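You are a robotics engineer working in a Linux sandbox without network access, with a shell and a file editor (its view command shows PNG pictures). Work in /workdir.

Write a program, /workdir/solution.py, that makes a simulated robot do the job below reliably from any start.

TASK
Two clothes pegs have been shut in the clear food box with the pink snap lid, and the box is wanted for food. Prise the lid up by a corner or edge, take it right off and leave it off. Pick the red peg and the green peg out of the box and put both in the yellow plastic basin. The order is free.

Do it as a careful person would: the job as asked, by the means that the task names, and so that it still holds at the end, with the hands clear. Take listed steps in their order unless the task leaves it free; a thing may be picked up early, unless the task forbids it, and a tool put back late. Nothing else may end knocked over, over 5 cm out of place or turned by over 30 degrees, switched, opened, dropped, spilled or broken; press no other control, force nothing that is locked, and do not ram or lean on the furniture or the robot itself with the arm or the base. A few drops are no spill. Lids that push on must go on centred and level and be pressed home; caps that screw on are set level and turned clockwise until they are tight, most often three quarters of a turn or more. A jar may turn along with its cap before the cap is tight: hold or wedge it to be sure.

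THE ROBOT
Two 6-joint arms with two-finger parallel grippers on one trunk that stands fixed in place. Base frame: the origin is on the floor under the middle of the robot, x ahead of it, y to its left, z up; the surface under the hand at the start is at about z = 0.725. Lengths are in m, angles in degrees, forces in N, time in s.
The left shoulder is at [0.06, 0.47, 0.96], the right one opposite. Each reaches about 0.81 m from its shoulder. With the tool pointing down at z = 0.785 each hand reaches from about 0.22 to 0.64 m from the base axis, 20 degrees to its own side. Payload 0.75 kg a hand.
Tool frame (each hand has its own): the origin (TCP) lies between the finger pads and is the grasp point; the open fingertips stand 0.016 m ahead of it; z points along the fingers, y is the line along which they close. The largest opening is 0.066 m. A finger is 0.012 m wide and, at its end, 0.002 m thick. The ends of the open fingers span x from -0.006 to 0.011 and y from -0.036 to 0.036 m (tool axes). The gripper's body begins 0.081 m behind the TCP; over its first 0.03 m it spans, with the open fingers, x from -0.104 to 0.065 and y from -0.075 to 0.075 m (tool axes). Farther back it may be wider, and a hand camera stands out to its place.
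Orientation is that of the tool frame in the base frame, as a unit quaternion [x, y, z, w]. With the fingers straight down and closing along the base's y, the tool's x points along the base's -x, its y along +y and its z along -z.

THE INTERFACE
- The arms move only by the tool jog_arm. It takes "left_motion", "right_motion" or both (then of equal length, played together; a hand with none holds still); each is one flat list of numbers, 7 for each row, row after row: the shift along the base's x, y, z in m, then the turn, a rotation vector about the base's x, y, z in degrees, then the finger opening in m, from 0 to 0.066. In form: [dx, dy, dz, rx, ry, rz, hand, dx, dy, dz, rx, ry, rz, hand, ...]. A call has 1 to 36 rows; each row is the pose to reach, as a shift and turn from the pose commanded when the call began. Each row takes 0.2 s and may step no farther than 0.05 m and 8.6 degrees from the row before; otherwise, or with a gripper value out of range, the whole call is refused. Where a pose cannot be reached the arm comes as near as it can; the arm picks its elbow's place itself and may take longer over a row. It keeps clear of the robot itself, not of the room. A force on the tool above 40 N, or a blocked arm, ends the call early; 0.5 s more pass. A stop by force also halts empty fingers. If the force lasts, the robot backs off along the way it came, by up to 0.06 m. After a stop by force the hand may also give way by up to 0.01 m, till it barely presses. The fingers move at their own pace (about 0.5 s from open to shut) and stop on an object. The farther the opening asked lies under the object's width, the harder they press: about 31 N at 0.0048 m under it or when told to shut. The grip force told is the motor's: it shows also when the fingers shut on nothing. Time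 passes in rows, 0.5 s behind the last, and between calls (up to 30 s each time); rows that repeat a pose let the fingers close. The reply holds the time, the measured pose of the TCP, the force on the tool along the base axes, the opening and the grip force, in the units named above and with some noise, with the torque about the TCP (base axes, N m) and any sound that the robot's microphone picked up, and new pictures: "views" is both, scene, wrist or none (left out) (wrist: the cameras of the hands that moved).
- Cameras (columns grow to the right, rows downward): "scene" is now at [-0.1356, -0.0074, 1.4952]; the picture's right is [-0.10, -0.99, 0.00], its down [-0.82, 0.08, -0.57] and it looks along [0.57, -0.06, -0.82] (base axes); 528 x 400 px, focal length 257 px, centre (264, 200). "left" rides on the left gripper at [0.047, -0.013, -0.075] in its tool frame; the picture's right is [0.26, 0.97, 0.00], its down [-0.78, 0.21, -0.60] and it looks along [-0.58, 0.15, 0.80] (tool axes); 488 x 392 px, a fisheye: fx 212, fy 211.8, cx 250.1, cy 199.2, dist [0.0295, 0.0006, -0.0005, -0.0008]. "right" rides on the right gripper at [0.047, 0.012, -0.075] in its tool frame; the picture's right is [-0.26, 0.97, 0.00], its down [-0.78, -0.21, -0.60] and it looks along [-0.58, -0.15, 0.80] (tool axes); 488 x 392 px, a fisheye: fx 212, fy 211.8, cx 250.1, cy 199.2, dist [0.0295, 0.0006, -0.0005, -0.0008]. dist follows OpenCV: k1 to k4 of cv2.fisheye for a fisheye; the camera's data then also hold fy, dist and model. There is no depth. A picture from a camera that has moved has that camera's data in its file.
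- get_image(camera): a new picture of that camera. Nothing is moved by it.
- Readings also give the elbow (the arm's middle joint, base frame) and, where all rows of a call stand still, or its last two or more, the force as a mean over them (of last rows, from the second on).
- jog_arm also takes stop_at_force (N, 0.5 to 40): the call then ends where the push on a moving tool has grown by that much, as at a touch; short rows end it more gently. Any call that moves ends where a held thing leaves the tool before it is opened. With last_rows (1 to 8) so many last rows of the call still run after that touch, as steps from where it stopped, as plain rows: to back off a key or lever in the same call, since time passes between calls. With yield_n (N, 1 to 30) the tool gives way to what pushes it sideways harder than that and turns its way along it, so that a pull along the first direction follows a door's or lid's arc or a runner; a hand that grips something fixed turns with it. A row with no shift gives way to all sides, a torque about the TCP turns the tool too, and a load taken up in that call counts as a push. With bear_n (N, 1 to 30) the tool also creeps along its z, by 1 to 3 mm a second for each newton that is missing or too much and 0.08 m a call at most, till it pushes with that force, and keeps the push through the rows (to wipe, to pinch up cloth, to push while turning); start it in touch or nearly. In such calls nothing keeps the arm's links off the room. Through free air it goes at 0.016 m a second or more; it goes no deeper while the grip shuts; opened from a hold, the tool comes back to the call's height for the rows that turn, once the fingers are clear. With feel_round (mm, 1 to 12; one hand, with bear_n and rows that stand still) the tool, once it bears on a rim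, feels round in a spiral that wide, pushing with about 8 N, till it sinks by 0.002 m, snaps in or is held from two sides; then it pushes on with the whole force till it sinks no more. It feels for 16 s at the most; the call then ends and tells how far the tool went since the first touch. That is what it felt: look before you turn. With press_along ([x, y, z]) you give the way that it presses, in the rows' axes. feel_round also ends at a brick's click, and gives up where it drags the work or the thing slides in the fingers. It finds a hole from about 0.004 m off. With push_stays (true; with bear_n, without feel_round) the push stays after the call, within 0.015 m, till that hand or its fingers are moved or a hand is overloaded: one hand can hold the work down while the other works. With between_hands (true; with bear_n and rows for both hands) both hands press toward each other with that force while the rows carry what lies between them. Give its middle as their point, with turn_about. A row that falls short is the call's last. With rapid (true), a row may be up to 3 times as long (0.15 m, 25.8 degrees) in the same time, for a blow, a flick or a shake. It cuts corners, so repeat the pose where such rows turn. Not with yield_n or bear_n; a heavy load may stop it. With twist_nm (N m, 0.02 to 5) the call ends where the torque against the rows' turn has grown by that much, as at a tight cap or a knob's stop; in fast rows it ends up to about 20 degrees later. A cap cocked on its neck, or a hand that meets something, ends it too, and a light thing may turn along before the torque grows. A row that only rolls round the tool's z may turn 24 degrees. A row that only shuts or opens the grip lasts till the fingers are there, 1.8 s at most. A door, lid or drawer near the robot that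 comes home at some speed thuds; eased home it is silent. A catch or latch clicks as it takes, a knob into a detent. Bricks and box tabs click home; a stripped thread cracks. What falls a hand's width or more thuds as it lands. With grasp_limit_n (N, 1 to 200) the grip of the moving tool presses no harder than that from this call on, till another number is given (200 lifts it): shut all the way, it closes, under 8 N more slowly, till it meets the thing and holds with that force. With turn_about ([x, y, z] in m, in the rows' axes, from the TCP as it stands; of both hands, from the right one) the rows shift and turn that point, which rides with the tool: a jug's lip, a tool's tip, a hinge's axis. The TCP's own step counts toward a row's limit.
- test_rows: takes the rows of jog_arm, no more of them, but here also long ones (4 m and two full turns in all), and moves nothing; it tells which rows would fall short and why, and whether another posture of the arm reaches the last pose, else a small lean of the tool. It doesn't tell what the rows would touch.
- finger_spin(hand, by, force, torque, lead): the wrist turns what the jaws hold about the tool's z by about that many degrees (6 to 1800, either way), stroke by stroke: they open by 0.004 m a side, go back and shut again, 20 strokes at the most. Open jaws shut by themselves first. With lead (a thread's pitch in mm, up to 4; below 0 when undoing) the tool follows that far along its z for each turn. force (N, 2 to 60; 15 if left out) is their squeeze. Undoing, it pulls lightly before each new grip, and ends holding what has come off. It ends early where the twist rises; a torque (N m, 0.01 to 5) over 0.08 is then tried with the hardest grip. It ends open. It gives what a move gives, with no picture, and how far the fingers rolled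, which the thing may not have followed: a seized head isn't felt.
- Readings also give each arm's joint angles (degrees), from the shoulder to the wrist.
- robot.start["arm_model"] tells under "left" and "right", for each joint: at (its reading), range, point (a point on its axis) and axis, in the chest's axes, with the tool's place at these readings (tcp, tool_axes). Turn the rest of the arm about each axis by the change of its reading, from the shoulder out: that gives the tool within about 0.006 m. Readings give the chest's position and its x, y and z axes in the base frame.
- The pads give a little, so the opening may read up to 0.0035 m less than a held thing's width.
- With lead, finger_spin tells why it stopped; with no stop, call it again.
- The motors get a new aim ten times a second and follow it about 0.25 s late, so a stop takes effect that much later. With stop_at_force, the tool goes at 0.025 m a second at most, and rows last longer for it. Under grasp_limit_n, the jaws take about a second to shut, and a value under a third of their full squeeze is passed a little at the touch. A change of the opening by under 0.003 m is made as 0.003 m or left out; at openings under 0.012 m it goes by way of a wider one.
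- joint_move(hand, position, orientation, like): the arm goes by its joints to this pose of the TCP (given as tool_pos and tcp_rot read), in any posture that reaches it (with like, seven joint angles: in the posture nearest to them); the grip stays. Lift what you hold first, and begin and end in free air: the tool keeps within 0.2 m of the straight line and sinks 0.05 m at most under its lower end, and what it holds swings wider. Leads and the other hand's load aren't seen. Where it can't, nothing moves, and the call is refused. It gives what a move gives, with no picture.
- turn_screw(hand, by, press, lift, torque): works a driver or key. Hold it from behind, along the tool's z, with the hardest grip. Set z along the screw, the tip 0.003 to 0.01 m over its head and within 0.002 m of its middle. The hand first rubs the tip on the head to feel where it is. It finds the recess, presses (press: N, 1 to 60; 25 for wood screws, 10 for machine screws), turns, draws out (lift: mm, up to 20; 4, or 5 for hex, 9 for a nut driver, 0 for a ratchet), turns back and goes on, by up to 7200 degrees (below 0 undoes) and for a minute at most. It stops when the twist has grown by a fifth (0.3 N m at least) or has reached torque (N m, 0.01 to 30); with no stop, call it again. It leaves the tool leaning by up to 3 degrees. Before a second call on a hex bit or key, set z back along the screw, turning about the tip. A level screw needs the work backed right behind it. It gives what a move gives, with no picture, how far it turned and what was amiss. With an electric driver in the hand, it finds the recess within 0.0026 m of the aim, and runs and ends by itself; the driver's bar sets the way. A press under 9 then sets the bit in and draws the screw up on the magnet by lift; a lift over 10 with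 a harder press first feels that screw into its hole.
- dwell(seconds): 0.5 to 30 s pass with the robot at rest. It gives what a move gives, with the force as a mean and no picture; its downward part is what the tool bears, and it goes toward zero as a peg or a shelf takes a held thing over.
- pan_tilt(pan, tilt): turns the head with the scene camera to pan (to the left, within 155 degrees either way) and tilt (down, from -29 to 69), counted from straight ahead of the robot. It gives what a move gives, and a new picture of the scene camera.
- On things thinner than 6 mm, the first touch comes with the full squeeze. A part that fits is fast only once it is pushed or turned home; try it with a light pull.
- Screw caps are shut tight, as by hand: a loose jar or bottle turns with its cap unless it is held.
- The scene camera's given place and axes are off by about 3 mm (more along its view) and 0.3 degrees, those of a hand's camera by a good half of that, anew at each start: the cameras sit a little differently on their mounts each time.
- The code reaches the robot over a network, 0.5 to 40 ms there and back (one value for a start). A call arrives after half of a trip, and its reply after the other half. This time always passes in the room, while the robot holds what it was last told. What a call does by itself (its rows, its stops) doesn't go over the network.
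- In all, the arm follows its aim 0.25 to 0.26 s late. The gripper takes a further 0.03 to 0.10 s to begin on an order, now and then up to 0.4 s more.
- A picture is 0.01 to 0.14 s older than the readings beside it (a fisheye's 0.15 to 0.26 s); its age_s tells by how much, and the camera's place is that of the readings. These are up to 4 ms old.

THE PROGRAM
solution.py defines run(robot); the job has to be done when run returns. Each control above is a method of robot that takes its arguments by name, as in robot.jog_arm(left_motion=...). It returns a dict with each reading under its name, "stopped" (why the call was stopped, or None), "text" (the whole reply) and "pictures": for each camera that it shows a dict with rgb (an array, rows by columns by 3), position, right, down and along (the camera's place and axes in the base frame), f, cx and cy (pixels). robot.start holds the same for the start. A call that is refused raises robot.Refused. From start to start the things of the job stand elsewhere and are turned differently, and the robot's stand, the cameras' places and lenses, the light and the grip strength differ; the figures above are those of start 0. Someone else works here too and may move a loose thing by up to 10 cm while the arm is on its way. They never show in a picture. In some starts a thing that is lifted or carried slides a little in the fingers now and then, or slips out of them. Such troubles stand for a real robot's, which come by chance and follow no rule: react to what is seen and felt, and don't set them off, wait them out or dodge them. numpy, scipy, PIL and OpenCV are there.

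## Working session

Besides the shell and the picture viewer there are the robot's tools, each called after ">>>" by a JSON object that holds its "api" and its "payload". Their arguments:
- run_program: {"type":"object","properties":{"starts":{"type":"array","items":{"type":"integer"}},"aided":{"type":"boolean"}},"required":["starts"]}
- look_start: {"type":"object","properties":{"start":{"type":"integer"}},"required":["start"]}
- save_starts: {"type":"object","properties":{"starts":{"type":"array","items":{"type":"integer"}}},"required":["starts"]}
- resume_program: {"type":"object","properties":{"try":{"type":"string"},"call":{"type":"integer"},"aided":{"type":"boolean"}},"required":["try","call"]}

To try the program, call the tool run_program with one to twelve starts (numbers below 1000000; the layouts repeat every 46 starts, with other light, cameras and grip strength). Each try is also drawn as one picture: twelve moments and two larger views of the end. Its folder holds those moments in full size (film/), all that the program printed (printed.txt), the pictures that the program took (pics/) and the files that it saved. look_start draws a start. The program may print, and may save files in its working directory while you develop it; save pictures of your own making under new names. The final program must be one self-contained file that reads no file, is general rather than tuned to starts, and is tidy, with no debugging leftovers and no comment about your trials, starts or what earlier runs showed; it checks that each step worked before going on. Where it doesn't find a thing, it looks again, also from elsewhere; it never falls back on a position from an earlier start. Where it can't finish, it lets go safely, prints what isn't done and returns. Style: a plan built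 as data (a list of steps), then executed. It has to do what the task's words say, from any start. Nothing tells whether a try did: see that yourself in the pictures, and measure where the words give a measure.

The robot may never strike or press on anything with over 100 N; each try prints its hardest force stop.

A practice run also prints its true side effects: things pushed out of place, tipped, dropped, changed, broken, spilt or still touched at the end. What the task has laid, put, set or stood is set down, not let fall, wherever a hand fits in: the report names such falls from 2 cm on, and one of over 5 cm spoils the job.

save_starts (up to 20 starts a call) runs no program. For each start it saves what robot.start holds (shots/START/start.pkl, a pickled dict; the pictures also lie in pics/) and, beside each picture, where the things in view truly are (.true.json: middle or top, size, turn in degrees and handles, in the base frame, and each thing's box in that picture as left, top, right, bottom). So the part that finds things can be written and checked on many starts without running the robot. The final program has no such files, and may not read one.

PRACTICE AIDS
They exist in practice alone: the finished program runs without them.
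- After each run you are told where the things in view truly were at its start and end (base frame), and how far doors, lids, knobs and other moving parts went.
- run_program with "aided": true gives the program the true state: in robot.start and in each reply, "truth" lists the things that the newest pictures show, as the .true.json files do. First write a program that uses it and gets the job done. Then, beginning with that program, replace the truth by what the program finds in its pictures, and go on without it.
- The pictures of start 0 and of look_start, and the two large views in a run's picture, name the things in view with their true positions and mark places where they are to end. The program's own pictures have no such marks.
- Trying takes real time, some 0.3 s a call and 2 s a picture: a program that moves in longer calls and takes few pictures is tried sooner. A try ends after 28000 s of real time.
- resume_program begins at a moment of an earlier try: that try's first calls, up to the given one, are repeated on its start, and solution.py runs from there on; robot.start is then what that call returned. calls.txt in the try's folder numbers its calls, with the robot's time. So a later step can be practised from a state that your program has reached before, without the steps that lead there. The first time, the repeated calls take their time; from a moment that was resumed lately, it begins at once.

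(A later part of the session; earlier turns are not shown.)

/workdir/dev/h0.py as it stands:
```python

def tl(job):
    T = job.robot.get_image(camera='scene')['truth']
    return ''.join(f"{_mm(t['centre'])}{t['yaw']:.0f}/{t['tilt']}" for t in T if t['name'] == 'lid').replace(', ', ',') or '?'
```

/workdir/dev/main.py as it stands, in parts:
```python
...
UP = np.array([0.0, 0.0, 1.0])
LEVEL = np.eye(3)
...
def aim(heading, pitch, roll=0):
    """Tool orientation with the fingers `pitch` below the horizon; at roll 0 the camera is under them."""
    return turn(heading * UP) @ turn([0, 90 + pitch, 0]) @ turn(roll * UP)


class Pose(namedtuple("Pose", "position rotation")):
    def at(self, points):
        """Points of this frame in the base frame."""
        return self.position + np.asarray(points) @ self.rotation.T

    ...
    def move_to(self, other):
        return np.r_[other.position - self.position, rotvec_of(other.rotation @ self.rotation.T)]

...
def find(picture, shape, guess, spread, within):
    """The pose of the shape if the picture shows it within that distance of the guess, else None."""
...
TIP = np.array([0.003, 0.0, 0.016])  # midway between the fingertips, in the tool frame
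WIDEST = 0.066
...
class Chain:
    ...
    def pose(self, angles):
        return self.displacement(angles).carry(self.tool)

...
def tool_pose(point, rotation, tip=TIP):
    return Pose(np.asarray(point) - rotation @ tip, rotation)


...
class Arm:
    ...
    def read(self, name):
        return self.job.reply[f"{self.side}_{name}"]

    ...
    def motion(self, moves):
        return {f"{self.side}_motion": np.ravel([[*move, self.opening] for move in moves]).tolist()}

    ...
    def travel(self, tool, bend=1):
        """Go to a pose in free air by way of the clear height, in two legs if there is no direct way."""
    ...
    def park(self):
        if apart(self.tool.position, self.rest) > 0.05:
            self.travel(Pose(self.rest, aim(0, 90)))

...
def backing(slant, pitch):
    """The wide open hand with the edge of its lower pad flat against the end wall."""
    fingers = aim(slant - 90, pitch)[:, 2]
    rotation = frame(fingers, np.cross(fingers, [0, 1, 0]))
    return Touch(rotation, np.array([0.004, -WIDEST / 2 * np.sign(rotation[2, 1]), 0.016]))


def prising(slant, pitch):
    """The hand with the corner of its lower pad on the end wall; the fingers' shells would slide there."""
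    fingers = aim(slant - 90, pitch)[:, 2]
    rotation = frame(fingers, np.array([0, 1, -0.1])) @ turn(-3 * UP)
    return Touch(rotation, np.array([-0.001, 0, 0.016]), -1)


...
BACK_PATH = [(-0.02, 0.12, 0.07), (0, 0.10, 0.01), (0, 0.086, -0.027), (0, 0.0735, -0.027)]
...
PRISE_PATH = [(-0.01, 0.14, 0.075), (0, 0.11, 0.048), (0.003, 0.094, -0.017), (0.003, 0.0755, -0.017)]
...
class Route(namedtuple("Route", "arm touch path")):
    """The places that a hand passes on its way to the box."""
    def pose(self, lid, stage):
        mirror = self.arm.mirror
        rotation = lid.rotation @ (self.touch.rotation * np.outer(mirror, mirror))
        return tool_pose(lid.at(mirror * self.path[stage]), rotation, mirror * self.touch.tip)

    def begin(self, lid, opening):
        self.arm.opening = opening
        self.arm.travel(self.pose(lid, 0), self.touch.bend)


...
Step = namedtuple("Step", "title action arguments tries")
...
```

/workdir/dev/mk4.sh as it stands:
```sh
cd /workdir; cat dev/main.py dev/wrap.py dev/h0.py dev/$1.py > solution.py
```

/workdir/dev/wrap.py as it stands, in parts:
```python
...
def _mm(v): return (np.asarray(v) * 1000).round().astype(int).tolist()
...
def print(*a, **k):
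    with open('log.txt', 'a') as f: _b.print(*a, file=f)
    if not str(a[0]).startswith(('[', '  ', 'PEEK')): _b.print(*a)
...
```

View /tmp/a.png

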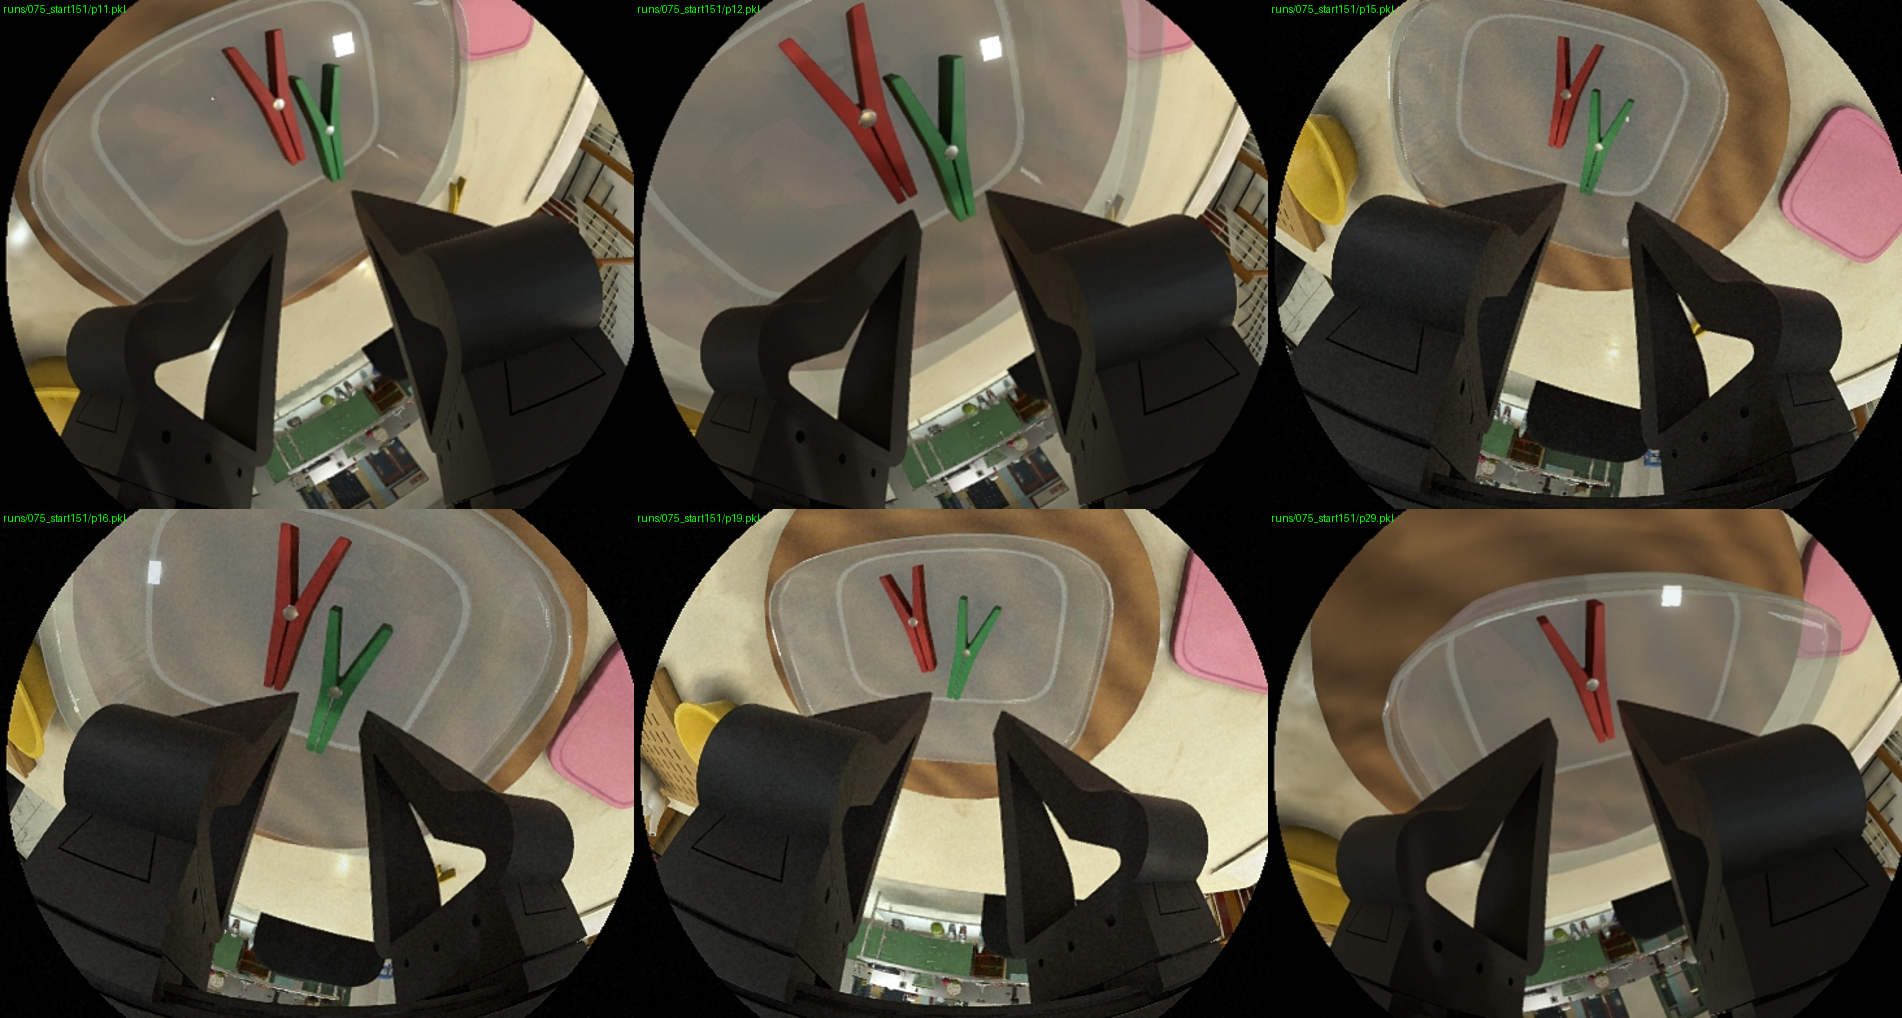

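```bash
cd /workdir && cat > dev/t36.py <<'E'
import sys,glob,re,ast,numpy as np
for d in sorted(sum([glob.glob(f'runs/{r}_start*') for r in sys.argv[1:]],[])):
    L=open(d+'/log.txt').read().splitlines()
    out=[]
    for i,l in enumerate(L):
        if 'sink<pick_peg' in l:
            j=i
            while 'PIC' not in L[j]: j-=1
            f=L[j+1]; peg=ast.literal_eval(f[f.find('(['):f.rfind(')')+1])
            k=i
            while k<len(L)-1 and 'grip<pick' not in L[k] and L[k].startswith('['): k+=1
            tip=lambda l:np.array(ast.literal_eval(re.search(r'-> (\[.*?\])',l).group(1)))
            if not L[k].startswith('['): out.append('stop'); continue
            op=float(re.search(r'\] ([\d.]+) q',L[k]).group(1))
            t=tip(L[k-2]); t2=tip(L[k]); h=np.radians(peg[1][2]); R=np.array([[np.cos(h),np.sin(h)],[-np.sin(h),np.cos(h)]])
            rel=R@(t-peg[0])[:2]
            box=re.search(r'box (\[.*?\])',L[j]); 
            out.append(f"{l.split()[2]}{f.split()[2][0]}{'B' if peg[0][2]>752 else 'T'} {rel[0]:.0f},{rel[1]:.0f},{t[2]-peg[0][2]+5}>{t2[2]-peg[0][2]+5} o{op*1000:.0f}")
    print(d[5:],' | '.join(out))
E
python dev/t36.py 070 075
```

```text
070_start231 lgB 22,-2,8>12 o12 | rgT 4,-1,3>4 o10 | lrB 8,-1,6>7 o14 | stop | rrT 3,-2,3>4 o10
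070_start232 lgB 23,-1,9>11 o14 | stop | stop | stop | stop | stop | stop | stop | stop
070_start238 
070_start240 lgB 19,-1,6>11 o13 | stop | rgT 7,1,4>7 o13 | lrB 9,-1,10>13 o14 | rrT 6,0,5>9 o13
070_start244 lgB 22,-1,7>8 o13 | rgT 5,0,5>10 o14 | lrB 11,-4,10>12 o14 | rrT 6,-1,6>8 o13
070_start258 
070_start264 
070_start266 
075_start148 lgB 23,1,13>15 o11 | rgT 9,1,2>5 o12 | lrB 6,1,13>16 o13 | rrT 5,0,3>4 o13
075_start149 lgB 20,-3,7>8 o12 | rgT 6,-2,4>7 o13 | lrB 6,-1,7>9 o15 | rrT 6,-2,5>6 o13
075_start151 rgB 18,1,14>19 o0 | lgB 9,-2,14>18 o0 | lgB 10,-1,6>7 o14 | rgT 5,-1,0>1 o14 | rrB 7,1,11>11 o0 | rrB 8,1,5>6 o14
075_start152 lgB 22,-4,6>6 o12 | rgT 6,2,1>5 o13 | lrB 7,-1,5>7 o14 | rrT 6,0,3>6 o13
075_start232 lgB 21,-0,9>10 o13 | rgT 6,-2,7>9 o13 | lrB 6,-1,5>7 o14 | rrT 6,1,8>10 o13
075_start238 lgB 21,-2,5>8 o12 | lrB 7,-1,6>10 o14
075_start258 lgB 20,-2,8>9 o12 | lrB 10,-1,11>12 o13
075_start266 lgB 20,0,6>8 o12 | lrB 10,1,6>9 o14
```

```bash
cd /workdir && sed -n 1,140p runs/075_start266/log.txt | cut -c1-210
```

```text
[1.2] swing<travel l JM -> [313, 566, 971] F [-10, -4, -1] 0.0659 q [-21, -14, 119, 0, 75, -21]  
[2.1] travel<park l [4, 3, 3] -> [318, 572, 974] F [-10, -4, -4] 0.0659 q   
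[4.6] swing<travel r JM -> [318, -569, 966] F [13, -5, 4] 0.0659 q [-21, -12, 118, 0, 76, -21]  
[5.5] travel<park r [-1, -1, 10] -> [317, -571, 975] F [11, -3, 0] 0.0659 q   
  PIC #1 scene box [400, 336, 789] 90 0 | basin [483, -14, 751] -139 0 | lid [400, 336, 816] 90 0 | peg [601, 530, 730] 90 0
   FIND #1 basin ([478, -21, 779], [-0.2, -5.8, 0.3], 'moved', [-22, -21, 3]) 0.1
   FIND #1 lid ([402, 330, 818], [1.3, -1.6, 0.1], 'moved', [-98, 330, 2]) 0.0
[9.5] swing<travel l JM -> [476, 337, 929] F [-26, 7, -3] 0.0659 q [14, 46, 48, 8, 119, 16]  
[10.7] travel<begin l [20, -8, -59] -> [495, 330, 872] F [-24, 7, 1] 0.036 q   
[11.6] look<see_lid l [0, 0, 0] -> [495, 330, 872] F [-24, 6, 1] 0.036 q   
  PIC #2 left box [400, 336, 789] 90 0 | basin [483, -14, 751] -139 0 | lid [400, 336, 816] 90 0 | peg [601, 530, 730] 90 0
   FIND #2 lid ([400, 332, 819], [-3.2, -0.0, 0.2], 'moved', [-1, 1, 1]) 0.0
[13.7] shift_box<bring_in_reach l [-9, 4, -87] -> [485, 330, 788] F [5, -1, 4] 0.036 q   
[16.8] shift_box<bring_in_reach l [-59, -2, 12] -> [422, 332, 783] F [20, -4, -8] 0.036 q   
[18.0] shift_box<bring_in_reach l [7, -2, 7] -> [426, 329, 788] F [0, 1, -7] 0.036 q   
[18.9] slide<shift_box l [11, 3, -14] -> [441, 331, 790] F [-18, 4, 3] 0.036 q   
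[20.1] shift_box<bring_in_reach l [28, 4, 41] -> [472, 333, 830] F [-21, 5, 2] 0.036 q   
[21.4] travel<park l [3, -1, 116] -> [478, 333, 927] F [0, 1, -7] 0.036 q   
[23.6] swing<travel l JM -> [318, 568, 967] F [12, 4, 3] 0.036 q [-21, -12, 118, 0, 76, -21]  
[24.5] travel<park l [-1, 2, 10] -> [315, 572, 977] F [12, 3, 3] 0.036 q   
  PIC #3 scene box [364, 337, 789] 89 0 | basin [483, -14, 751] -139 0 | lid [364, 337, 816] 89 0 | peg [601, 530, 730] 90 0
   FIND #3 basin ([478, -21, 779], [-0.2, -5.8, 1.2], 'moved', [-22, -21, 3]) 0.1
   FIND #3 lid ([366, 331, 817], [1.4, -1.9, -0.8], 'moved', [-134, 331, 1]) 0.1
[28.1] swing<travel l JM -> [364, 446, 934] F [0, 2, 6] 0.036 q [-18, -1, 120, 33, 74, 57]  
[29.5] travel<begin l [1, -2, -64] -> [365, 442, 873] F [1, 1, 6] 0.036 q   
[30.4] look<see_lid l [0, 0, 0] -> [365, 442, 872] F [1, 0, 6] 0.036 q   
  PIC #4 left box [364, 337, 789] 89 0 | basin [483, -14, 751] -139 0 | lid [364, 337, 816] 89 0
   FIND #4 lid ([375, 336, 823], [-1.8, -0.7, 0.4], 'moved', [9, 4, 6]) 0.1
[32.5] shift_box<bring_in_reach l [9, -2, -84] -> [369, 435, 787] F [-10, -3, 6] 0.036 q   
[33.5] shift_box<bring_in_reach l [11, 5, 12] -> [375, 440, 788] F [-1, -1, -7] 0.036 q   
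[38.0] shift_box<bring_in_reach l [-5, -91, 3] -> [376, 353, 792] F [9, 2, -9] 0.036 q   
[38.9] shift_box<bring_in_reach l [0, -3, 1] -> [376, 350, 792] F [12, 2, -8] 0.036 q   
[39.9] slide<shift_box l [0, 15, -8] -> [378, 363, 792] F [-10, -2, 4] 0.036 q   
[41.0] shift_box<bring_in_reach l [4, 31, 51] -> [377, 393, 831] F [0, -1, -10] 0.036 q   
[42.4] travel<park l [0, 0, 104] -> [381, 394, 936] F [1, -1, -9] 0.036 q   
[44.2] swing<travel l JM -> [315, 567, 963] F [2, 0, -8] 0.036 q [-21, -12, 119, 0, 75, -21]  
[45.2] travel<park l [1, 2, 15] -> [316, 570, 977] F [2, 0, -10] 0.036 q   
  PIC #5 scene box [361, 270, 789] 95 0 | basin [483, -14, 751] -139 0 | lid [361, 270, 816] 95 0
   FIND #5 basin ([478, -21, 779], [-0.2, -5.8, 1.0], 'moved', [-22, -21, 3]) 0.1
   FIND #5 lid ([362, 264, 818], [1.4, -1.6, 5.7], 'moved', [-138, 264, 2]) 0.1
[50.2] swing<travel l JM -> [340, 403, 939] F [4, -1, 4] 0.036 q [-33, 0, 152, -98, -77, -24]  
[51.6] travel<begin l [-1, 0, -46] -> [337, 401, 895] F [-1, 0, 6] 0.008 q   
[54.6] swing<travel r JM -> [339, 152, 930] F [-5, -11, 4] 0.0659 q [59, 38, 77, 80, 24, 156]  
[55.5] travel<begin r [-1, 1, -25] -> [341, 155, 912] F [2, 2, 4] 0.0659 q   
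[56.5] look<see_lid r [0, 0, 0] -> [341, 155, 911] F [2, 1, 5] 0.0659 q   
  PIC #6 right box [361, 270, 789] 95 0 | basin [483, -14, 751] -139 0 | lid [361, 270, 816] 95 0 | peg [601, 530, 730] 90 0
   FIND #6 lid ([355, 275, 820], [0.4, -2.1, 7.6], 'moved', [-7, 11, 2]) 0.1
[57.7] prise_lid<<module> r [16, 38, -51] -> [356, 189, 854] F [-10, -16, 6] 0.0659 q   
[58.7] look<see_lid r [0, 0, 0] -> [356, 191, 853] F [-11, -17, 7] 0.0659 q   
  PIC #7 right box [361, 270, 789] 95 0 | basin [483, -14, 751] -139 0 | lid [361, 270, 816] 95 0 | peg [601, 530, 730] 90 0
   FIND #7 lid ([354, 274, 818], [0.3, -2.0, 7.7], 'moved', [-1, -1, -2]) 0.1
[60.3] prise_lid<<module> r [-2, 15, -36] -> [353, 203, 816] F [-10, -18, 8] 0.0659 q   
[61.5] prise_lid<<module> r [-1, 13, 1] -> [352, 216, 817] F [-11, -19, 9] 0.0659 q   
[62.4] look<see_lid l [0, 0, 0] -> [337, 401, 893] F [-1, 0, 5] 0.008 q   
  PIC #8 left box [361, 272, 789] 95 0 | basin [483, -14, 751] -139 0 | peg [376, 288, 769] 95 0 | lid [361, 273, 816] 95 0 | peg [601, 530, 730] 90 0
   FIND #8 lid ([379, 284, 818], [-0.3, -1.3, 7.9], 'moved', [17, 20, 0]) 0.1
[64.1] prise_lid<<module> l [31, -6, -30] -> [366, 394, 865] F [-7, 0, 7] 0.008 q   
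[65.0] prise_lid<<module> l [-1, 1, -2] -> [366, 394, 862] F [-4, -3, 8] 0.008 q   
[66.0] look<see_lid l [0, 0, 0] -> [366, 394, 862] F [-4, -3, 7] 0.008 q   
  PIC #9 left box [361, 273, 789] 95 0 | peg [353, 266, 769] 95 0 | basin [483, -14, 751] -139 0 | peg [376, 289, 769] 95 0 | lid [361, 273, 816] 95 0 | peg [601, 530, 730] 90 0
   FIND #9 lid ([376, 285, 816], [-0.1, -0.8, 7.0], 'moved', [-2, 1, -2]) 0.1
[68.0] prise_lid<<module> l [5, -14, -66] -> [369, 383, 796] F [-5, 0, 9] 0.008 q   
[69.0] prise_lid<<module> l [2, -2, 1] -> [371, 381, 796] F [-3, 1, 6] 0.008 q   
[70.1] prise_lid<<module> l [-3, -21, 0] -> [372, 363, 796] F [6, 4, 4] 0.008 q   
[71.7] jog_both<clamp_box l [2, 1, 2] -> [372, 362, 795] F [2, 2, 0] 0.008 q   
[71.7] jog_both<clamp_box r [1, 2, 12] -> [352, 218, 818] F [-7, -13, 3] 0.0659 q   
[73.3] jog_both<clamp_box l [-2, -3, 0] -> [372, 362, 795] F [2, 8, -3] 0.0078 q   
[73.3] jog_both<clamp_box r [-9, 5, 6] -> [350, 219, 818] F [-1, -10, 0] 0.0659 q   
[74.8] jog_both<clamp_box l [-2, -5, 0] -> [372, 362, 795] F [-4, 9, 3] 0.0078 q   
[74.8] jog_both<clamp_box r [-8, 4, 5] -> [351, 219, 819] F [9, 3, -5] 0.0659 q   
[76.4] jog_both<clamp_box l [-4, -7, 0] -> [373, 362, 795] F [-5, 16, 3] 0.0078 q   
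[76.4] jog_both<clamp_box r [-14, 7, 5] -> [350, 219, 818] F [7, -12, -2] 0.0659 q   
[78.0] jog_both<clamp_box l [-4, -5, 0] -> [374, 362, 795] F [-2, 30, 2] 0.0076 q   
[78.0] jog_both<clamp_box r [0, 0, 0] -> [351, 219, 818] F [6, -14, -2] 0.0659 q   
  CLAMP 28 [[-2.0, 30.0, 2.0], [6.0, -14.0, -2.0]]
[79.6] grip<prise_lid l [0, 0, 0] -> [375, 361, 796] F [-3, 26, 5] 0.0197 q  pop 
[80.9] grip<prise_lid l [0, 0, 0] -> [375, 361, 797] F [-2, 24, 9] 0.0269 q   
[82.5] jog_both<prise_lid l [9, 20, 0] -> [371, 362, 795] F [0, -2, 1] 0.0288 q   
[82.5] jog_both<prise_lid r [30, -18, -28] -> [352, 218, 817] F [-10, -17, 8] 0.0659 q   
[83.6] slide<prise_lid r [6, -14, 20] -> [355, 201, 808] F [11, 20, -13] 0.0659 q   
[84.8] slide<prise_lid r [-2, 3, 8] -> [355, 203, 817] F [12, 20, -13] 0.0659 q   
[86.3] grip<prise_lid l [0, 0, 0] -> [370, 363, 795] F [-1, 0, 3] 0.0077 q   
[87.9] slide<prise_lid l [5, 35, 7] -> [371, 394, 798] F [-4, -4, -10] 0.0077 q   
[89.5] prise_lid<<module> r [0, -47, 22] -> [353, 161, 842] F [11, 19, -11] 0.0659 q   
[91.3] travel<park l [-2, -1, 142] -> [372, 394, 938] F [5, 3, -10] 0.0077 q   
[95.0] swing<travel l JM -> [315, 569, 963] F [1, -1, -10] 0.0077 q [-21, -12, 119, 0, 75, -22]  
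[95.9] travel<park l [1, 1, 15] -> [317, 570, 977] F [2, 0, -9] 0.0077 q   
[97.3] travel<park r [-8, -18, 96] -> [350, 148, 940] F [10, 17, -6] 0.0659 q   
[100.3] swing<travel r JM -> [319, -570, 967] F [14, -4, 0] 0.0659 q [-21, -12, 118, 0, 75, -21]  
[101.2] travel<park r [-3, 0, 10] -> [316, -570, 976] F [13, -5, 2] 0.0659 q   
  PIC #10 scene box [358, 273, 789] 97 0 | peg [350, 267, 769] 97 0 | basin [483, -14, 751] -139 0 | peg [372, 289, 769] 97 0 | lid [358, 273, 817] 98 0 | peg [601, 530, 730] 90 0
   FIND #10 basin ([478, -19, 779], [-0.1, -5.8, 0.8], 'moved', [-22, -19, 3]) 0.1
   FIND #10 lid ([360, 267, 818], [1.4, -1.3, 8.4], 'moved', [-140, 267, 2]) 0.1
[104.7] swing<travel l JM -> [375, 155, 929] F [-15, 21, -4] 0.0077 q [53, 46, 49, -19, 117, -32]  
[105.9] travel<begin l [-2, 2, -68] -> [373, 156, 867] F [3, -2, 5] 0.0357 q   
[106.8] look<see_lid l [0, 0, 0] -> [373, 157, 865] F [3, -4, 5] 0.0357 q   
  PIC #11 left box [358, 273, 789] 97 0 | basin [483, -14, 751] -139 0 | lid [358, 273, 817] 98 0
   FIND #11 lid ([353, 272, 813], [-1.3, 2.6, 8.3], 'moved', [-7, 5, -6]) 0.1
[108.9] shift_box<return_box l [-8, 18, -83] -> [364, 172, 782] F [2, -3, 5] 0.0357 q   
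[109.8] shift_box<return_box l [2, -3, 2] -> [364, 172, 782] F [-12, 15, 4] 0.0357 q   
[110.8] shift_box<return_box l [2, -4, 3] -> [368, 167, 784] F [-13, 17, 3] 0.0357 q   
[115.5] shift_box<return_box l [-10, 87, 10] -> [354, 256, 782] F [10, -11, -7] 0.0357 q   
[116.5] slide<shift_box l [0, -16, -11] -> [358, 241, 783] F [-10, 12, 4] 0.0357 q   
[117.7] shift_box<return_box l [8, -30, 56] -> [364, 214, 823] F [1, 2, -8] 0.0357 q   
[119.2] travel<park l [1, -1, 113] -> [370, 206, 935] F [0, 0, -8] 0.0357 q   
[121.3] swing<travel l JM -> [317, 569, 967] F [13, 4, 3] 0.0357 q [-21, -12, 118, 0, 76, -21]  
[122.3] travel<park l [-1, 0, 10] -> [317, 570, 976] F [14, 5, 4] 0.0357 q   
  PIC #12 scene box [350, 333, 789] 97 0 | basin [483, -14, 751] -139 0 | lid [351, 332, 817] 98 0 | peg [601, 530, 730] 90 0
   FIND #12 basin ([478, -20, 779], [-0.2, -5.8, 1.2], 'moved', [-22, -20, 3]) 0.1
   FIND #12 lid ([353, 328, 818], [1.4, -1.1, 8.9], 'moved', [-147, 328, 2]) 0.0
[126.0] swing<travel l JM -> [257, 314, 930] F [4, -11, 0] 0.0357 q [69, -22, 144, -42, 60, -80]  
[127.2] travel<begin l [0, 0, -68] -> [256, 309, 870] F [0, -1, 6] 0.0357 q   
[128.1] look<see_lid l [0, 0, 0] -> [256, 310, 868] F [-1, -1, 8] 0.0357 q   
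  PIC #13 left box [350, 333, 789] 97 0 | basin [483, -14, 751] -139 0 | lid [351, 332, 817] 98 0 | peg [601, 530, 730] 90 0
   FIND #13 lid ([346, 342, 812], [0.1, 2.4, 9.8], 'moved', [-7, 15, -5]) 0.1
[130.0] shift_box<return_box l [3, 21, -83] -> [259, 328, 805] F [-2, -3, 7] 0.0357 q    (row 6: the arm would meet the robot's body; short by 0.007 m and 0.0 degrees)
[130.9] shift_box<return_box l [2, 0, -18] -> [259, 328, 804] F [-1, -3, 7] 0.0357 q    (row 2: the arm would meet the robot's body; short by 0.009 m and 1.0 degrees)
[131.9] shift_box<return_box l [2, 0, -18] -> [258, 328, 804] F [-1, -1, 7] 0.0357 q    (row 2: the arm would meet the robot's body; short by 0.01 m and 1.0 degrees)
[133.2] shift_box<return_box l [70, 6, -18] -> [266, 329, 803] F [-6, 6, 6] 0.0357 q    (row 4: the arm would meet the robot's body; short by 0.006 m and 0.0 degrees)
[134.2] shift_box<return_box l [58, 10, -19] -> [267, 329, 803] F [-4, 5, 6] 0.0357 q    (row 2: the arm would meet the robot's body; short by 0.005 m and 0.0 degrees)
[135.1] slide<shift_box l [-16, -3, 5] -> [252, 324, 805] F [5, -10, -10] 0.0357 q   
[136.3] shift_box<return_box l [-26, -9, 46] -> [228, 320, 851] F [3, 0, -12] 0.0357 q   
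[137.6] travel<park l [0, 0, 88] -> [229, 316, 934] F [1, -3, -10] 0.0357 q   
[140.2] swing<travel l JM -> [315, 568, 971] F [-9, -4, -6] 0.0357 q [-21, -14, 119, 0, 75, -21]  
[141.2] travel<park l [2, 2, 3] -> [316, 570, 972] F [-8, -5, -5] 0.0357 q   
  PIC #14 scene box [350, 333, 789] 97 0 | basin [483, -14, 751] -139 0 | lid [351, 332, 817] 98 0 | peg [601, 530, 730] 90 0
   FIND #14 basin ([478, -20, 779], [-0.2, -5.8, 1.0], 'moved', [-22, -20, 3]) 0.1
   FIND #14 lid ([353, 328, 818], [1.5, -1.1, 8.7], 'moved', [-147, 328, 2]) 0.1
[144.9] swing<travel l JM -> [257, 314, 930] F [4, -12, 0] 0.0357 q [69, -22, 144, -42, 60, -81]  
[146.1] travel<begin l [-1, 0, -68] -> [258, 312, 869] F [-2, -1, 7] 0.0357 q   
[147.0] look<see_lid l [0, 0, 0] -> [258, 312, 868] F [-1, -2, 7] 0.0357 q   
  PIC #15 left box [350, 333, 789] 97 0 | basin [483, -14, 751] -139 0 | lid [351, 332, 817] 98 0 | peg [601, 530, 730] 90 0
   FIND #15 lid ([346, 342, 812], [0.1, 2.5, 9.8], 'moved', [-6, 15, -5]) 0.1
[148.9] shift_box<return_box l [3, 18, -83] -> [259, 326, 805] F [-1, -4, 6] 0.0357 q    (row 6: the arm would meet the robot's body; short by 0.006 m and 0.0 degrees)
[149.9] shift_box<return_box l [1, 2, -18] -> [259, 326, 804] F [-2, -2, 7] 0.0357 q    (row 2: the arm would meet the robot's body; short by 0.01 m and 1.0 degrees)
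[150.8] shift_box<return_box l [1, 2, -18] -> [259, 326, 804] F [-1, -3, 6] 0.0357 q    (row 2: the arm would meet the robot's body; short by 0.009 m and 1.0 degrees)
[152.2] shift_box<return_box l [69, 8, -18] -> [265, 327, 803] F [-7, 7, 7] 0.0357 q    (row 4: the arm would meet the robot's body; short by 0.007 m and 0.0 degrees)
[153.1] shift_box<return_box l [59, 11, -19] -> [266, 327, 803] F [-5, 5, 6] 0.0357 q    (row 2: the arm would meet the robot's body; short by 0.004 m and 0.0 degrees)
[154.2] slide<shift_box l [-16, -3, 5] -> [252, 322, 804] F [6, -9, -11] 0.0357 q   
[155.3] shift_box<return_box l [-26, -9, 46] -> [226, 316, 847] F [2, 0, -11] 0.0357 q   
```

```bash
cd /workdir && grep -n "would meet" runs/07[02]_start264/log.txt | cut -c1-220 | head -8; cat > dev/h17.py <<'E'
def limit(job, arm, pose, top=0.06, low=-0.08):
    """lowest tip z at which the pose is allowed"""
    start = arm.tool
    zs = np.arange(top, low, -0.005)
    rows = [start.move_to(Pose(pose.position + z * UP, pose.rotation)) for z in zs]
    r = job.robot.test_rows(**arm.motion(rows))
    return r
def test(job):
    l = job.left
    l.travel(tool_pose([0.26, 0.33, 0.9], aim(0, 55, 180)))
    r = limit(job, l, tool_pose([0.26, 0.33, 0.80], aim(0, 55, 180)))
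    print({k: v for k, v in r.items() if k != 'pictures'})
PLAN = [Step("find", survey, (), 1), Step("test", test, (), 1)]
E
sh dev/mk4.sh h17
```

```text
runs/070_start264/log.txt:52:[59.4] prise_lid<<module> r [-2, 14, 0] -> [353, 191, 805] F [-3, -21, 8] 0.066 q    (row 2: the arm would meet the robot's body; short by 0.004 m and 0.0 degrees)
runs/070_start264/log.txt:53:[60.3] prise_lid<<module> r [-2, 9, -3] -> [353, 192, 805] F [1, -5, 7] 0.066 q    (row 2: the arm would meet the robot's body; short by 0.011 m and 0.0 degrees)
runs/070_start264/log.txt:67:[71.7] jog_both<clamp_box l [-2, -3, 1] -> [374, 344, 789] F [-3, 0, 8] 0.008 q    (row 1: the arm would meet the robot's body; short by 0.006 m and 1.0 degrees)
runs/070_start264/log.txt:68:[71.7] jog_both<clamp_box r [-4, 6, 16] -> [353, 192, 805] F [2, -3, 6] 0.066 q    (row 1: the arm would meet the robot's body; short by 0.006 m and 1.0 degrees)
runs/070_start264/log.txt:69:[72.5] jog_both<clamp_box l [-3, -5, 1] -> [374, 343, 789] F [-5, 1, 8] 0.008 q    (row 1: the arm would meet the robot's body; short by 0.006 m and 1.0 degrees)
runs/070_start264/log.txt:70:[72.5] jog_both<clamp_box r [-7, 7, 14] -> [353, 192, 805] F [2, -4, 6] 0.066 q    (row 1: the arm would meet the robot's body; short by 0.006 m and 1.0 degrees)
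runs/070_start264/log.txt:71:[73.2] jog_both<clamp_box l [-4, -7, 0] -> [374, 342, 789] F [-1, 3, 7] 0.0078 q    (row 1: the arm would meet the robot's body; short by 0.007 m and 1.0 degrees)
runs/070_start264/log.txt:72:[73.2] jog_both<clamp_box r [-13, 9, 14] -> [353, 192, 805] F [2, -4, 6] 0.066 q    (row 1: the arm would meet the robot's body; short by 0.007 m and 1.0 degrees)
```

>>> {"api": "run_program", "payload": {"starts": [266], "aided": true}}

```text
start 266: the program ran to its end; ended at 10 s after 8 calls; force stops 0; side effects: none; picture: runs/076_start266/film.png
truly, at the start (base frame, m): food box middle [0.4, 0.336, 0.789], turned 90.0 degrees; plastic basin middle [0.483, -0.014, 0.751], turned -139.0 degrees; lid middle [0.4, 0.336, 0.816], turned 90.0 degrees; round chopping board middle [0.42, 0.336, 0.742], turned 90.0 degrees; clothes peg middle [0.601, 0.53, 0.73], turned 90.0 degrees; clothes peg jaw middle [0.601, 0.541, 0.73], turned to -0.0 degrees (shut 0.0, open 26.0)
truly, at the end (base frame, m): food box middle [0.4, 0.336, 0.789], turned 90.0 degrees; plastic basin middle [0.483, -0.014, 0.751], turned -139.0 degrees; lid middle [0.4, 0.336, 0.816], turned 90.0 degrees; round chopping board middle [0.42, 0.336, 0.742], turned 90.0 degrees; tea cup middle [0.501, -0.519, 0.781], turned 90.0 degrees; tea cup middle [0.508, -0.595, 0.781], turned 90.0 degrees; tea cup middle [0.572, -0.598, 0.781], turned 90.0 degrees; garlic clove middle [0.485, -0.72, 0.732], turned 111.0 degrees; garlic clove middle [0.484, -0.754, 0.732], turned 136.0 degrees; garlic clove middle [0.526, -0.722, 0.732], turned 161.0 degrees; teapot lid middle [0.668, -0.566, 0.888], turned -120.0 degrees; stone pestle middle [0.584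, -0.749, 0.8], turned 90.0 degrees; garlic clove middle [0.525, -0.756, 0.732], turned -174.0 degrees; teapot middle [0.669, -0.563, 0.818], turned -120.0 degrees; tea tray middle [0.615, -0.45, 0.742], turned 87.0 degrees; clothes peg middle [0.601, 0.53, 0.73], turned 90.0 degrees
truly, parts that move: clothes peg jaw turns from 0 (shut) to 26 (open) degrees: -0 at the start, -0 to -0 on the way, -0 at the end
{'stopped': None, 'text': "left hand would fall short: row 12, 13, 14, 15, 16, 17, 18, 19, 20, 21, 22, 23, 24, 25, 26, 27, 28, 29 (row 12: the arm would meet the robot's body; short by 0.004 m and 0.0 degrees; no clear posture reaches the last pose from here)", 'left hand would fall short': "row 12, 13, 14, 15, 16, 17, 18, 19, 20, 21, 22, 23, 24, 25, 26, 27, 28, 29 (row 12: the arm would meet the robot's body; short by 0.004 m and 0.0 degrees; no clear posture reaches the last pose from here)", 'truth': [{'name': 'food box', 'centre': [0.4, 0.336, 0.789], 'size': [0.151, 0.108, 0.057], 'yaw': 90.0, 'tilt': 0, 'foot_top_z': [0.76, 0.817]}, {'name': 'plastic basin', 'centre': [0.483, -0.014, 0.751], 'size': [0.14, 0.14, 0.051], 'yaw': -139.0, 'tilt': 0, 'foot_top_z': [0.725, 0.776]}, {'name': 'lid', 'centre': [0.4, 0.336, 0.816], 'size': [0.163, 0.116, 0.01], 'yaw': 90.0, 'tilt': 0, 'foot_top_z': [0.811, 0.821]}, {'name': 'round chopping board', 'centre': [0.42, 0.336, 0.742], 'size': [0.28, 0.28, 0.035], 'yaw': 90.0, 'tilt': 0, 'foot_top_z': [0.725, 0.76]}, {'name': 'tea cup', 'centre': [0.501, -0.519, 0.781], 'size': [0.06, 0.06, 0.045], 'yaw': 90.0, 'tilt': 0, 'foot_top_z': [0.759, 0.804]}, {'name': 'tea cup', 'centre': [0.508, -0.595, 0.781], 'size': [0.06, 0.06, 0.045], 'yaw': 90.0, 'tilt': 0, 'foot_top_z': [0.759, 0.804]}, {'name': 'tea cup', 'centre': [0.572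, -0.598, 0.781], 'size': [0.06, 0.06, 0.045], 'yaw': 90.0, 'tilt': 0, 'foot_top_z': [0.759, 0.804]}, {'name': 'teapot lid', 'centre': [0.668, -0.566, 0.888], 'size': [0.086, 0.086, 0.04], 'yaw': -120.0, 'tilt': 0, 'foot_top_z': [0.868, 0.908], 'handles': [[0.668, -0.566, 0.904]]}, {'name': 'stone pestle', 'centre': [0.584, -0.749, 0.8], 'size': [0.042, 0.042, 0.15], 'yaw': 90.0, 'tilt': 0, 'foot_top_z': [0.725, 0.875]}, {'name': 'teapot', 'centre': [0.669, -0.563, 0.818], 'size': [0.253, 0.14, 0.119], 'yaw': -120.0, 'tilt': 0, 'foot_top_z': [0.759, 0.878], 'handles': [[0.609, -0.668, 0.827]]}, {'name': 'tea tray', 'centre': [0.615, -0.45, 0.742], 'size': [0.39, 0.32, 0.034], 'yaw': 87.0, 'tilt': 0, 'foot_top_z': [0.725, 0.759]}, {'name': 'clothes peg', 'centre': [0.601, 0.53, 0.73], 'size': [0.011, 0.062, 0.011], 'yaw': 90.0, 'tilt': 0, 'foot_top_z': [0.725, 0.736]}]}
Done: the lid is off and both pegs are in the basin.
```

```bash
cd /workdir && cat > dev/h17.py <<'E'
import re
def limit(job, arm, pose, top=0.08, low=-0.09):
    start = arm.tool
    zs = np.arange(top, low, -0.005)
    rows = [start.move_to(Pose(pose.position + z * UP, pose.rotation)) for z in zs]
    t = job.robot.test_rows(**arm.motion(rows))['text']
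    m = re.search(r"\(row (\d+): (.*?);", t)
    if not m: return 'ok'
    return f"{1000 * (pose.at(TIP)[2] + zs[int(m.group(1)) - 1]):.0f}" + ('' if 'body' in m.group(2) else '?')
def test(job):
    l, r = job.arms
    for roll in (180, 0):
        l.travel(tool_pose([0.28, 0.33, 0.9], aim(0, 55, roll)))
        for pitch in (48, 55, 62, 70, 90):
            print(roll, pitch, *[limit(job, l, tool_pose([x, 0.33, 0.79], aim(0, pitch, roll))) for x in (0.2, 0.23, 0.26, 0.29, 0.32, 0.35, 0.38, 0.42)])
    l.park()
    for slant in (20, 30, 40):
        for pitch in (36, 28):
            route = Route(r, backing(slant, pitch), BACK_PATH)
            if slant == 20 and pitch == 36: route.begin(Pose(np.array([0.38, 0.2, 0.816]), LEVEL), WIDEST)
            print('back', slant, pitch, *[limit(job, r, route.pose(Pose(np.array([x, 0.22, 0.816]), LEVEL), 3)) for x in (0.30, 0.32, 0.34, 0.35, 0.36, 0.37, 0.38, 0.40)], _mm(route.pose(Pose(np.array([0.3, 0.22, 0.816]), LEVEL), 3).at(TIP)))
    r.park()
    for slant in (25, 32, 40):
        route = Route(l, prising(slant, 14), PRISE_PATH)
        if slant == 25: route.begin(Pose(np.array([0.38, 0.2, 0.816]), LEVEL), 0.008)
        print('prise', slant, *[limit(job, l, route.pose(Pose(np.array([x, 0.26, 0.816]), LEVEL), 3)) for x in (0.30, 0.32, 0.34, 0.35, 0.36, 0.37, 0.38, 0.40)])
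PLAN = [Step("find", survey, (), 1), Step("test", test, (), 1)]
E
sh dev/mk4.sh h17
```

```text
(no output)
```

>>> {"api": "run_program", "payload": {"starts": [266], "aided": true}}

```text
start 266: the program ran to its end; ended at 22 s after 93 calls; force stops 0; side effects: none; picture: runs/077_start266/film.png
truly, at the start (base frame, m): food box middle [0.4, 0.336, 0.789], turned 90.0 degrees; plastic basin middle [0.483, -0.014, 0.751], turned -139.0 degrees; lid middle [0.4, 0.336, 0.816], turned 90.0 degrees; round chopping board middle [0.42, 0.336, 0.742], turned 90.0 degrees; clothes peg middle [0.601, 0.53, 0.73], turned 90.0 degrees; clothes peg jaw middle [0.601, 0.541, 0.73], turned to -0.0 degrees (shut 0.0, open 26.0)
truly, at the end (base frame, m): food box middle [0.4, 0.336, 0.789], turned 90.0 degrees; plastic basin middle [0.483, -0.014, 0.751], turned -139.0 degrees; tea cup middle [0.501, -0.519, 0.781], turned 90.0 degrees; tea cup middle [0.508, -0.595, 0.781], turned 90.0 degrees; lid middle [0.4, 0.336, 0.816], turned 90.0 degrees; tea cup middle [0.572, -0.598, 0.781], turned 90.0 degrees; garlic clove middle [0.485, -0.72, 0.732], turned 111.0 degrees; round chopping board middle [0.42, 0.336, 0.742], turned 90.0 degrees; garlic clove middle [0.484, -0.754, 0.732], turned 136.0 degrees; garlic clove middle [0.526, -0.722, 0.732], turned 161.0 degrees; teapot lid middle [0.668, -0.566, 0.888], turned -120.0 degrees; stone pestle middle [0.584, -0.749, 0.8], turned 90.0 degrees; garlic clove middle [0.525, -0.756, 0.732], turned -174.0 degrees; clothes peg jaw middle [0.601, 0.541, 0.73], turned to -0.0 degrees (shut 0.0, open 26.0); clothes peg middle [0.601, 0.53, 0.73], turned 90.0 degrees; teapot middle [0.669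, -0.563, 0.818], turned -120.0 degrees
truly, parts that move: clothes peg jaw turns from 0 (shut) to 26 (open) degrees: -0 at the start, -0 to -0 on the way, -0 at the end
180 48 850 830 825 825 825 815 ok ok
180 55 840 805 805 805 805 ok ok ok
180 62 825 790 785 785 785 ok ok ok
180 70 810 765 765 765 760 ok ok ok
180 90 780 725 725 705 ok ok ok ok
0 48 840 810 805 790 750? 735? 715? ok
0 55 830 795 790 735? 720? ok ok ok
0 62 810 785 780 710? ok ok ok ok
0 70 805 770 765 ok ok ok ok ok
0 90 770 745 ok ok ok ok ok ok
test: the right arm does not reach there
Not done: test
```

```bash
cd /workdir && python - <<'E'
p='dev/h17.py'; s=open(p).read()
a=s.index("    for roll in (180, 0):"); b=s.index("    for slant in (20, 30, 40):")
s=s[:a]+s[b:]
s=s.replace("route.begin(Pose(np.array([0.38, 0.2, 0.816]), LEVEL), WIDEST)","route.begin(Pose(np.array([0.38, 0.1, 0.816]), LEVEL), WIDEST)")
open(p,'w').write(s)
E
sh dev/mk4.sh h17; cat dev/h17.py | tail -16
```

```text
    m = re.search(r"\(row (\d+): (.*?);", t)
    if not m: return 'ok'
    return f"{1000 * (pose.at(TIP)[2] + zs[int(m.group(1)) - 1]):.0f}" + ('' if 'body' in m.group(2) else '?')
def test(job):
    l, r = job.arms
    for slant in (20, 30, 40):
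        for pitch in (36, 28):
            route = Route(r, backing(slant, pitch), BACK_PATH)
            if slant == 20 and pitch == 36: route.begin(Pose(np.array([0.38, 0.1, 0.816]), LEVEL), WIDEST)
            print('back', slant, pitch, *[limit(job, r, route.pose(Pose(np.array([x, 0.22, 0.816]), LEVEL), 3)) for x in (0.30, 0.32, 0.34, 0.35, 0.36, 0.37, 0.38, 0.40)], _mm(route.pose(Pose(np.array([0.3, 0.22, 0.816]), LEVEL), 3).at(TIP)))
    r.park()
    for slant in (25, 32, 40):
        route = Route(l, prising(slant, 14), PRISE_PATH)
        if slant == 25: route.begin(Pose(np.array([0.38, 0.2, 0.816]), LEVEL), 0.008)
        print('prise', slant, *[limit(job, l, route.pose(Pose(np.array([x, 0.26, 0.816]), LEVEL), 3)) for x in (0.30, 0.32, 0.34, 0.35, 0.36, 0.37, 0.38, 0.40)])
PLAN = [Step("find", survey, (), 1), Step("test", test, (), 1)]
```

>>> {"api": "run_program", "payload": {"starts": [266], "aided": true}}

```text
start 266: the program ran to its end; ended at 24 s after 84 calls; force stops 0; side effects: none; picture: runs/078_start266/film.png
truly, at the start (base frame, m): food box middle [0.4, 0.336, 0.789], turned 90.0 degrees; plastic basin middle [0.483, -0.014, 0.751], turned -139.0 degrees; lid middle [0.4, 0.336, 0.816], turned 90.0 degrees; round chopping board middle [0.42, 0.336, 0.742], turned 90.0 degrees; clothes peg middle [0.601, 0.53, 0.73], turned 90.0 degrees; clothes peg jaw middle [0.601, 0.541, 0.73], turned to -0.0 degrees (shut 0.0, open 26.0)
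truly, at the end (base frame, m): food box middle [0.4, 0.336, 0.789], turned 90.0 degrees; plastic basin middle [0.483, -0.014, 0.751], turned -139.0 degrees; lid middle [0.4, 0.336, 0.816], turned 90.0 degrees; round chopping board middle [0.42, 0.336, 0.742], turned 90.0 degrees; tea cup middle [0.501, -0.519, 0.781], turned 90.0 degrees; tea cup middle [0.508, -0.595, 0.781], turned 90.0 degrees; tea cup middle [0.572, -0.598, 0.781], turned 90.0 degrees; garlic clove middle [0.485, -0.72, 0.732], turned 111.0 degrees; clothes peg middle [0.601, 0.53, 0.73], turned 90.0 degrees; clothes peg jaw middle [0.601, 0.541, 0.73], turned to -0.0 degrees (shut 0.0, open 26.0); garlic clove middle [0.484, -0.754, 0.732], turned 136.0 degrees; teapot lid middle [0.668, -0.566, 0.888], turned -120.0 degrees; garlic clove middle [0.526, -0.722, 0.732], turned 161.0 degrees; stone pestle middle [0.584, -0.749, 0.8], turned 90.0 degrees; garlic clove middle [0.525, -0.756, 0.732], turned -174.0 degrees; teapot middle [0.669, -0.563, 0.818], turned -120.0 degrees
truly, parts that move: clothes peg jaw turns from 0 (shut) to 26 (open) degrees: -0 at the start, -0 to -0 on the way, -0 at the end
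back 20 36 891? 891? 891? 891? 891? 891? 891? 891? [288, 168, 811]
back 20 28 846 836 ok ok ok ok ok ok [284, 165, 811]
back 30 36 887? 887? 887? 887? 887? 887? 887? 887? [286, 170, 807]
back 30 28 887? 887? 887? 887? 887? 887? 887? 887? [282, 168, 807]
back 40 36 839 884? 884? 884? 884? 884? 884? 884? [286, 172, 804]
back 40 28 882? 882? 882? 882? 882? 882? 882? 882? [282, 171, 802]
prise 25 762 ok ok ok ok ok ok ok
prise 32 842 767 ok ok ok ok ok ok
prise 40 872 852 ok ok ok ok ok ok
Done: the lid is off and both pegs are in the basin.
```

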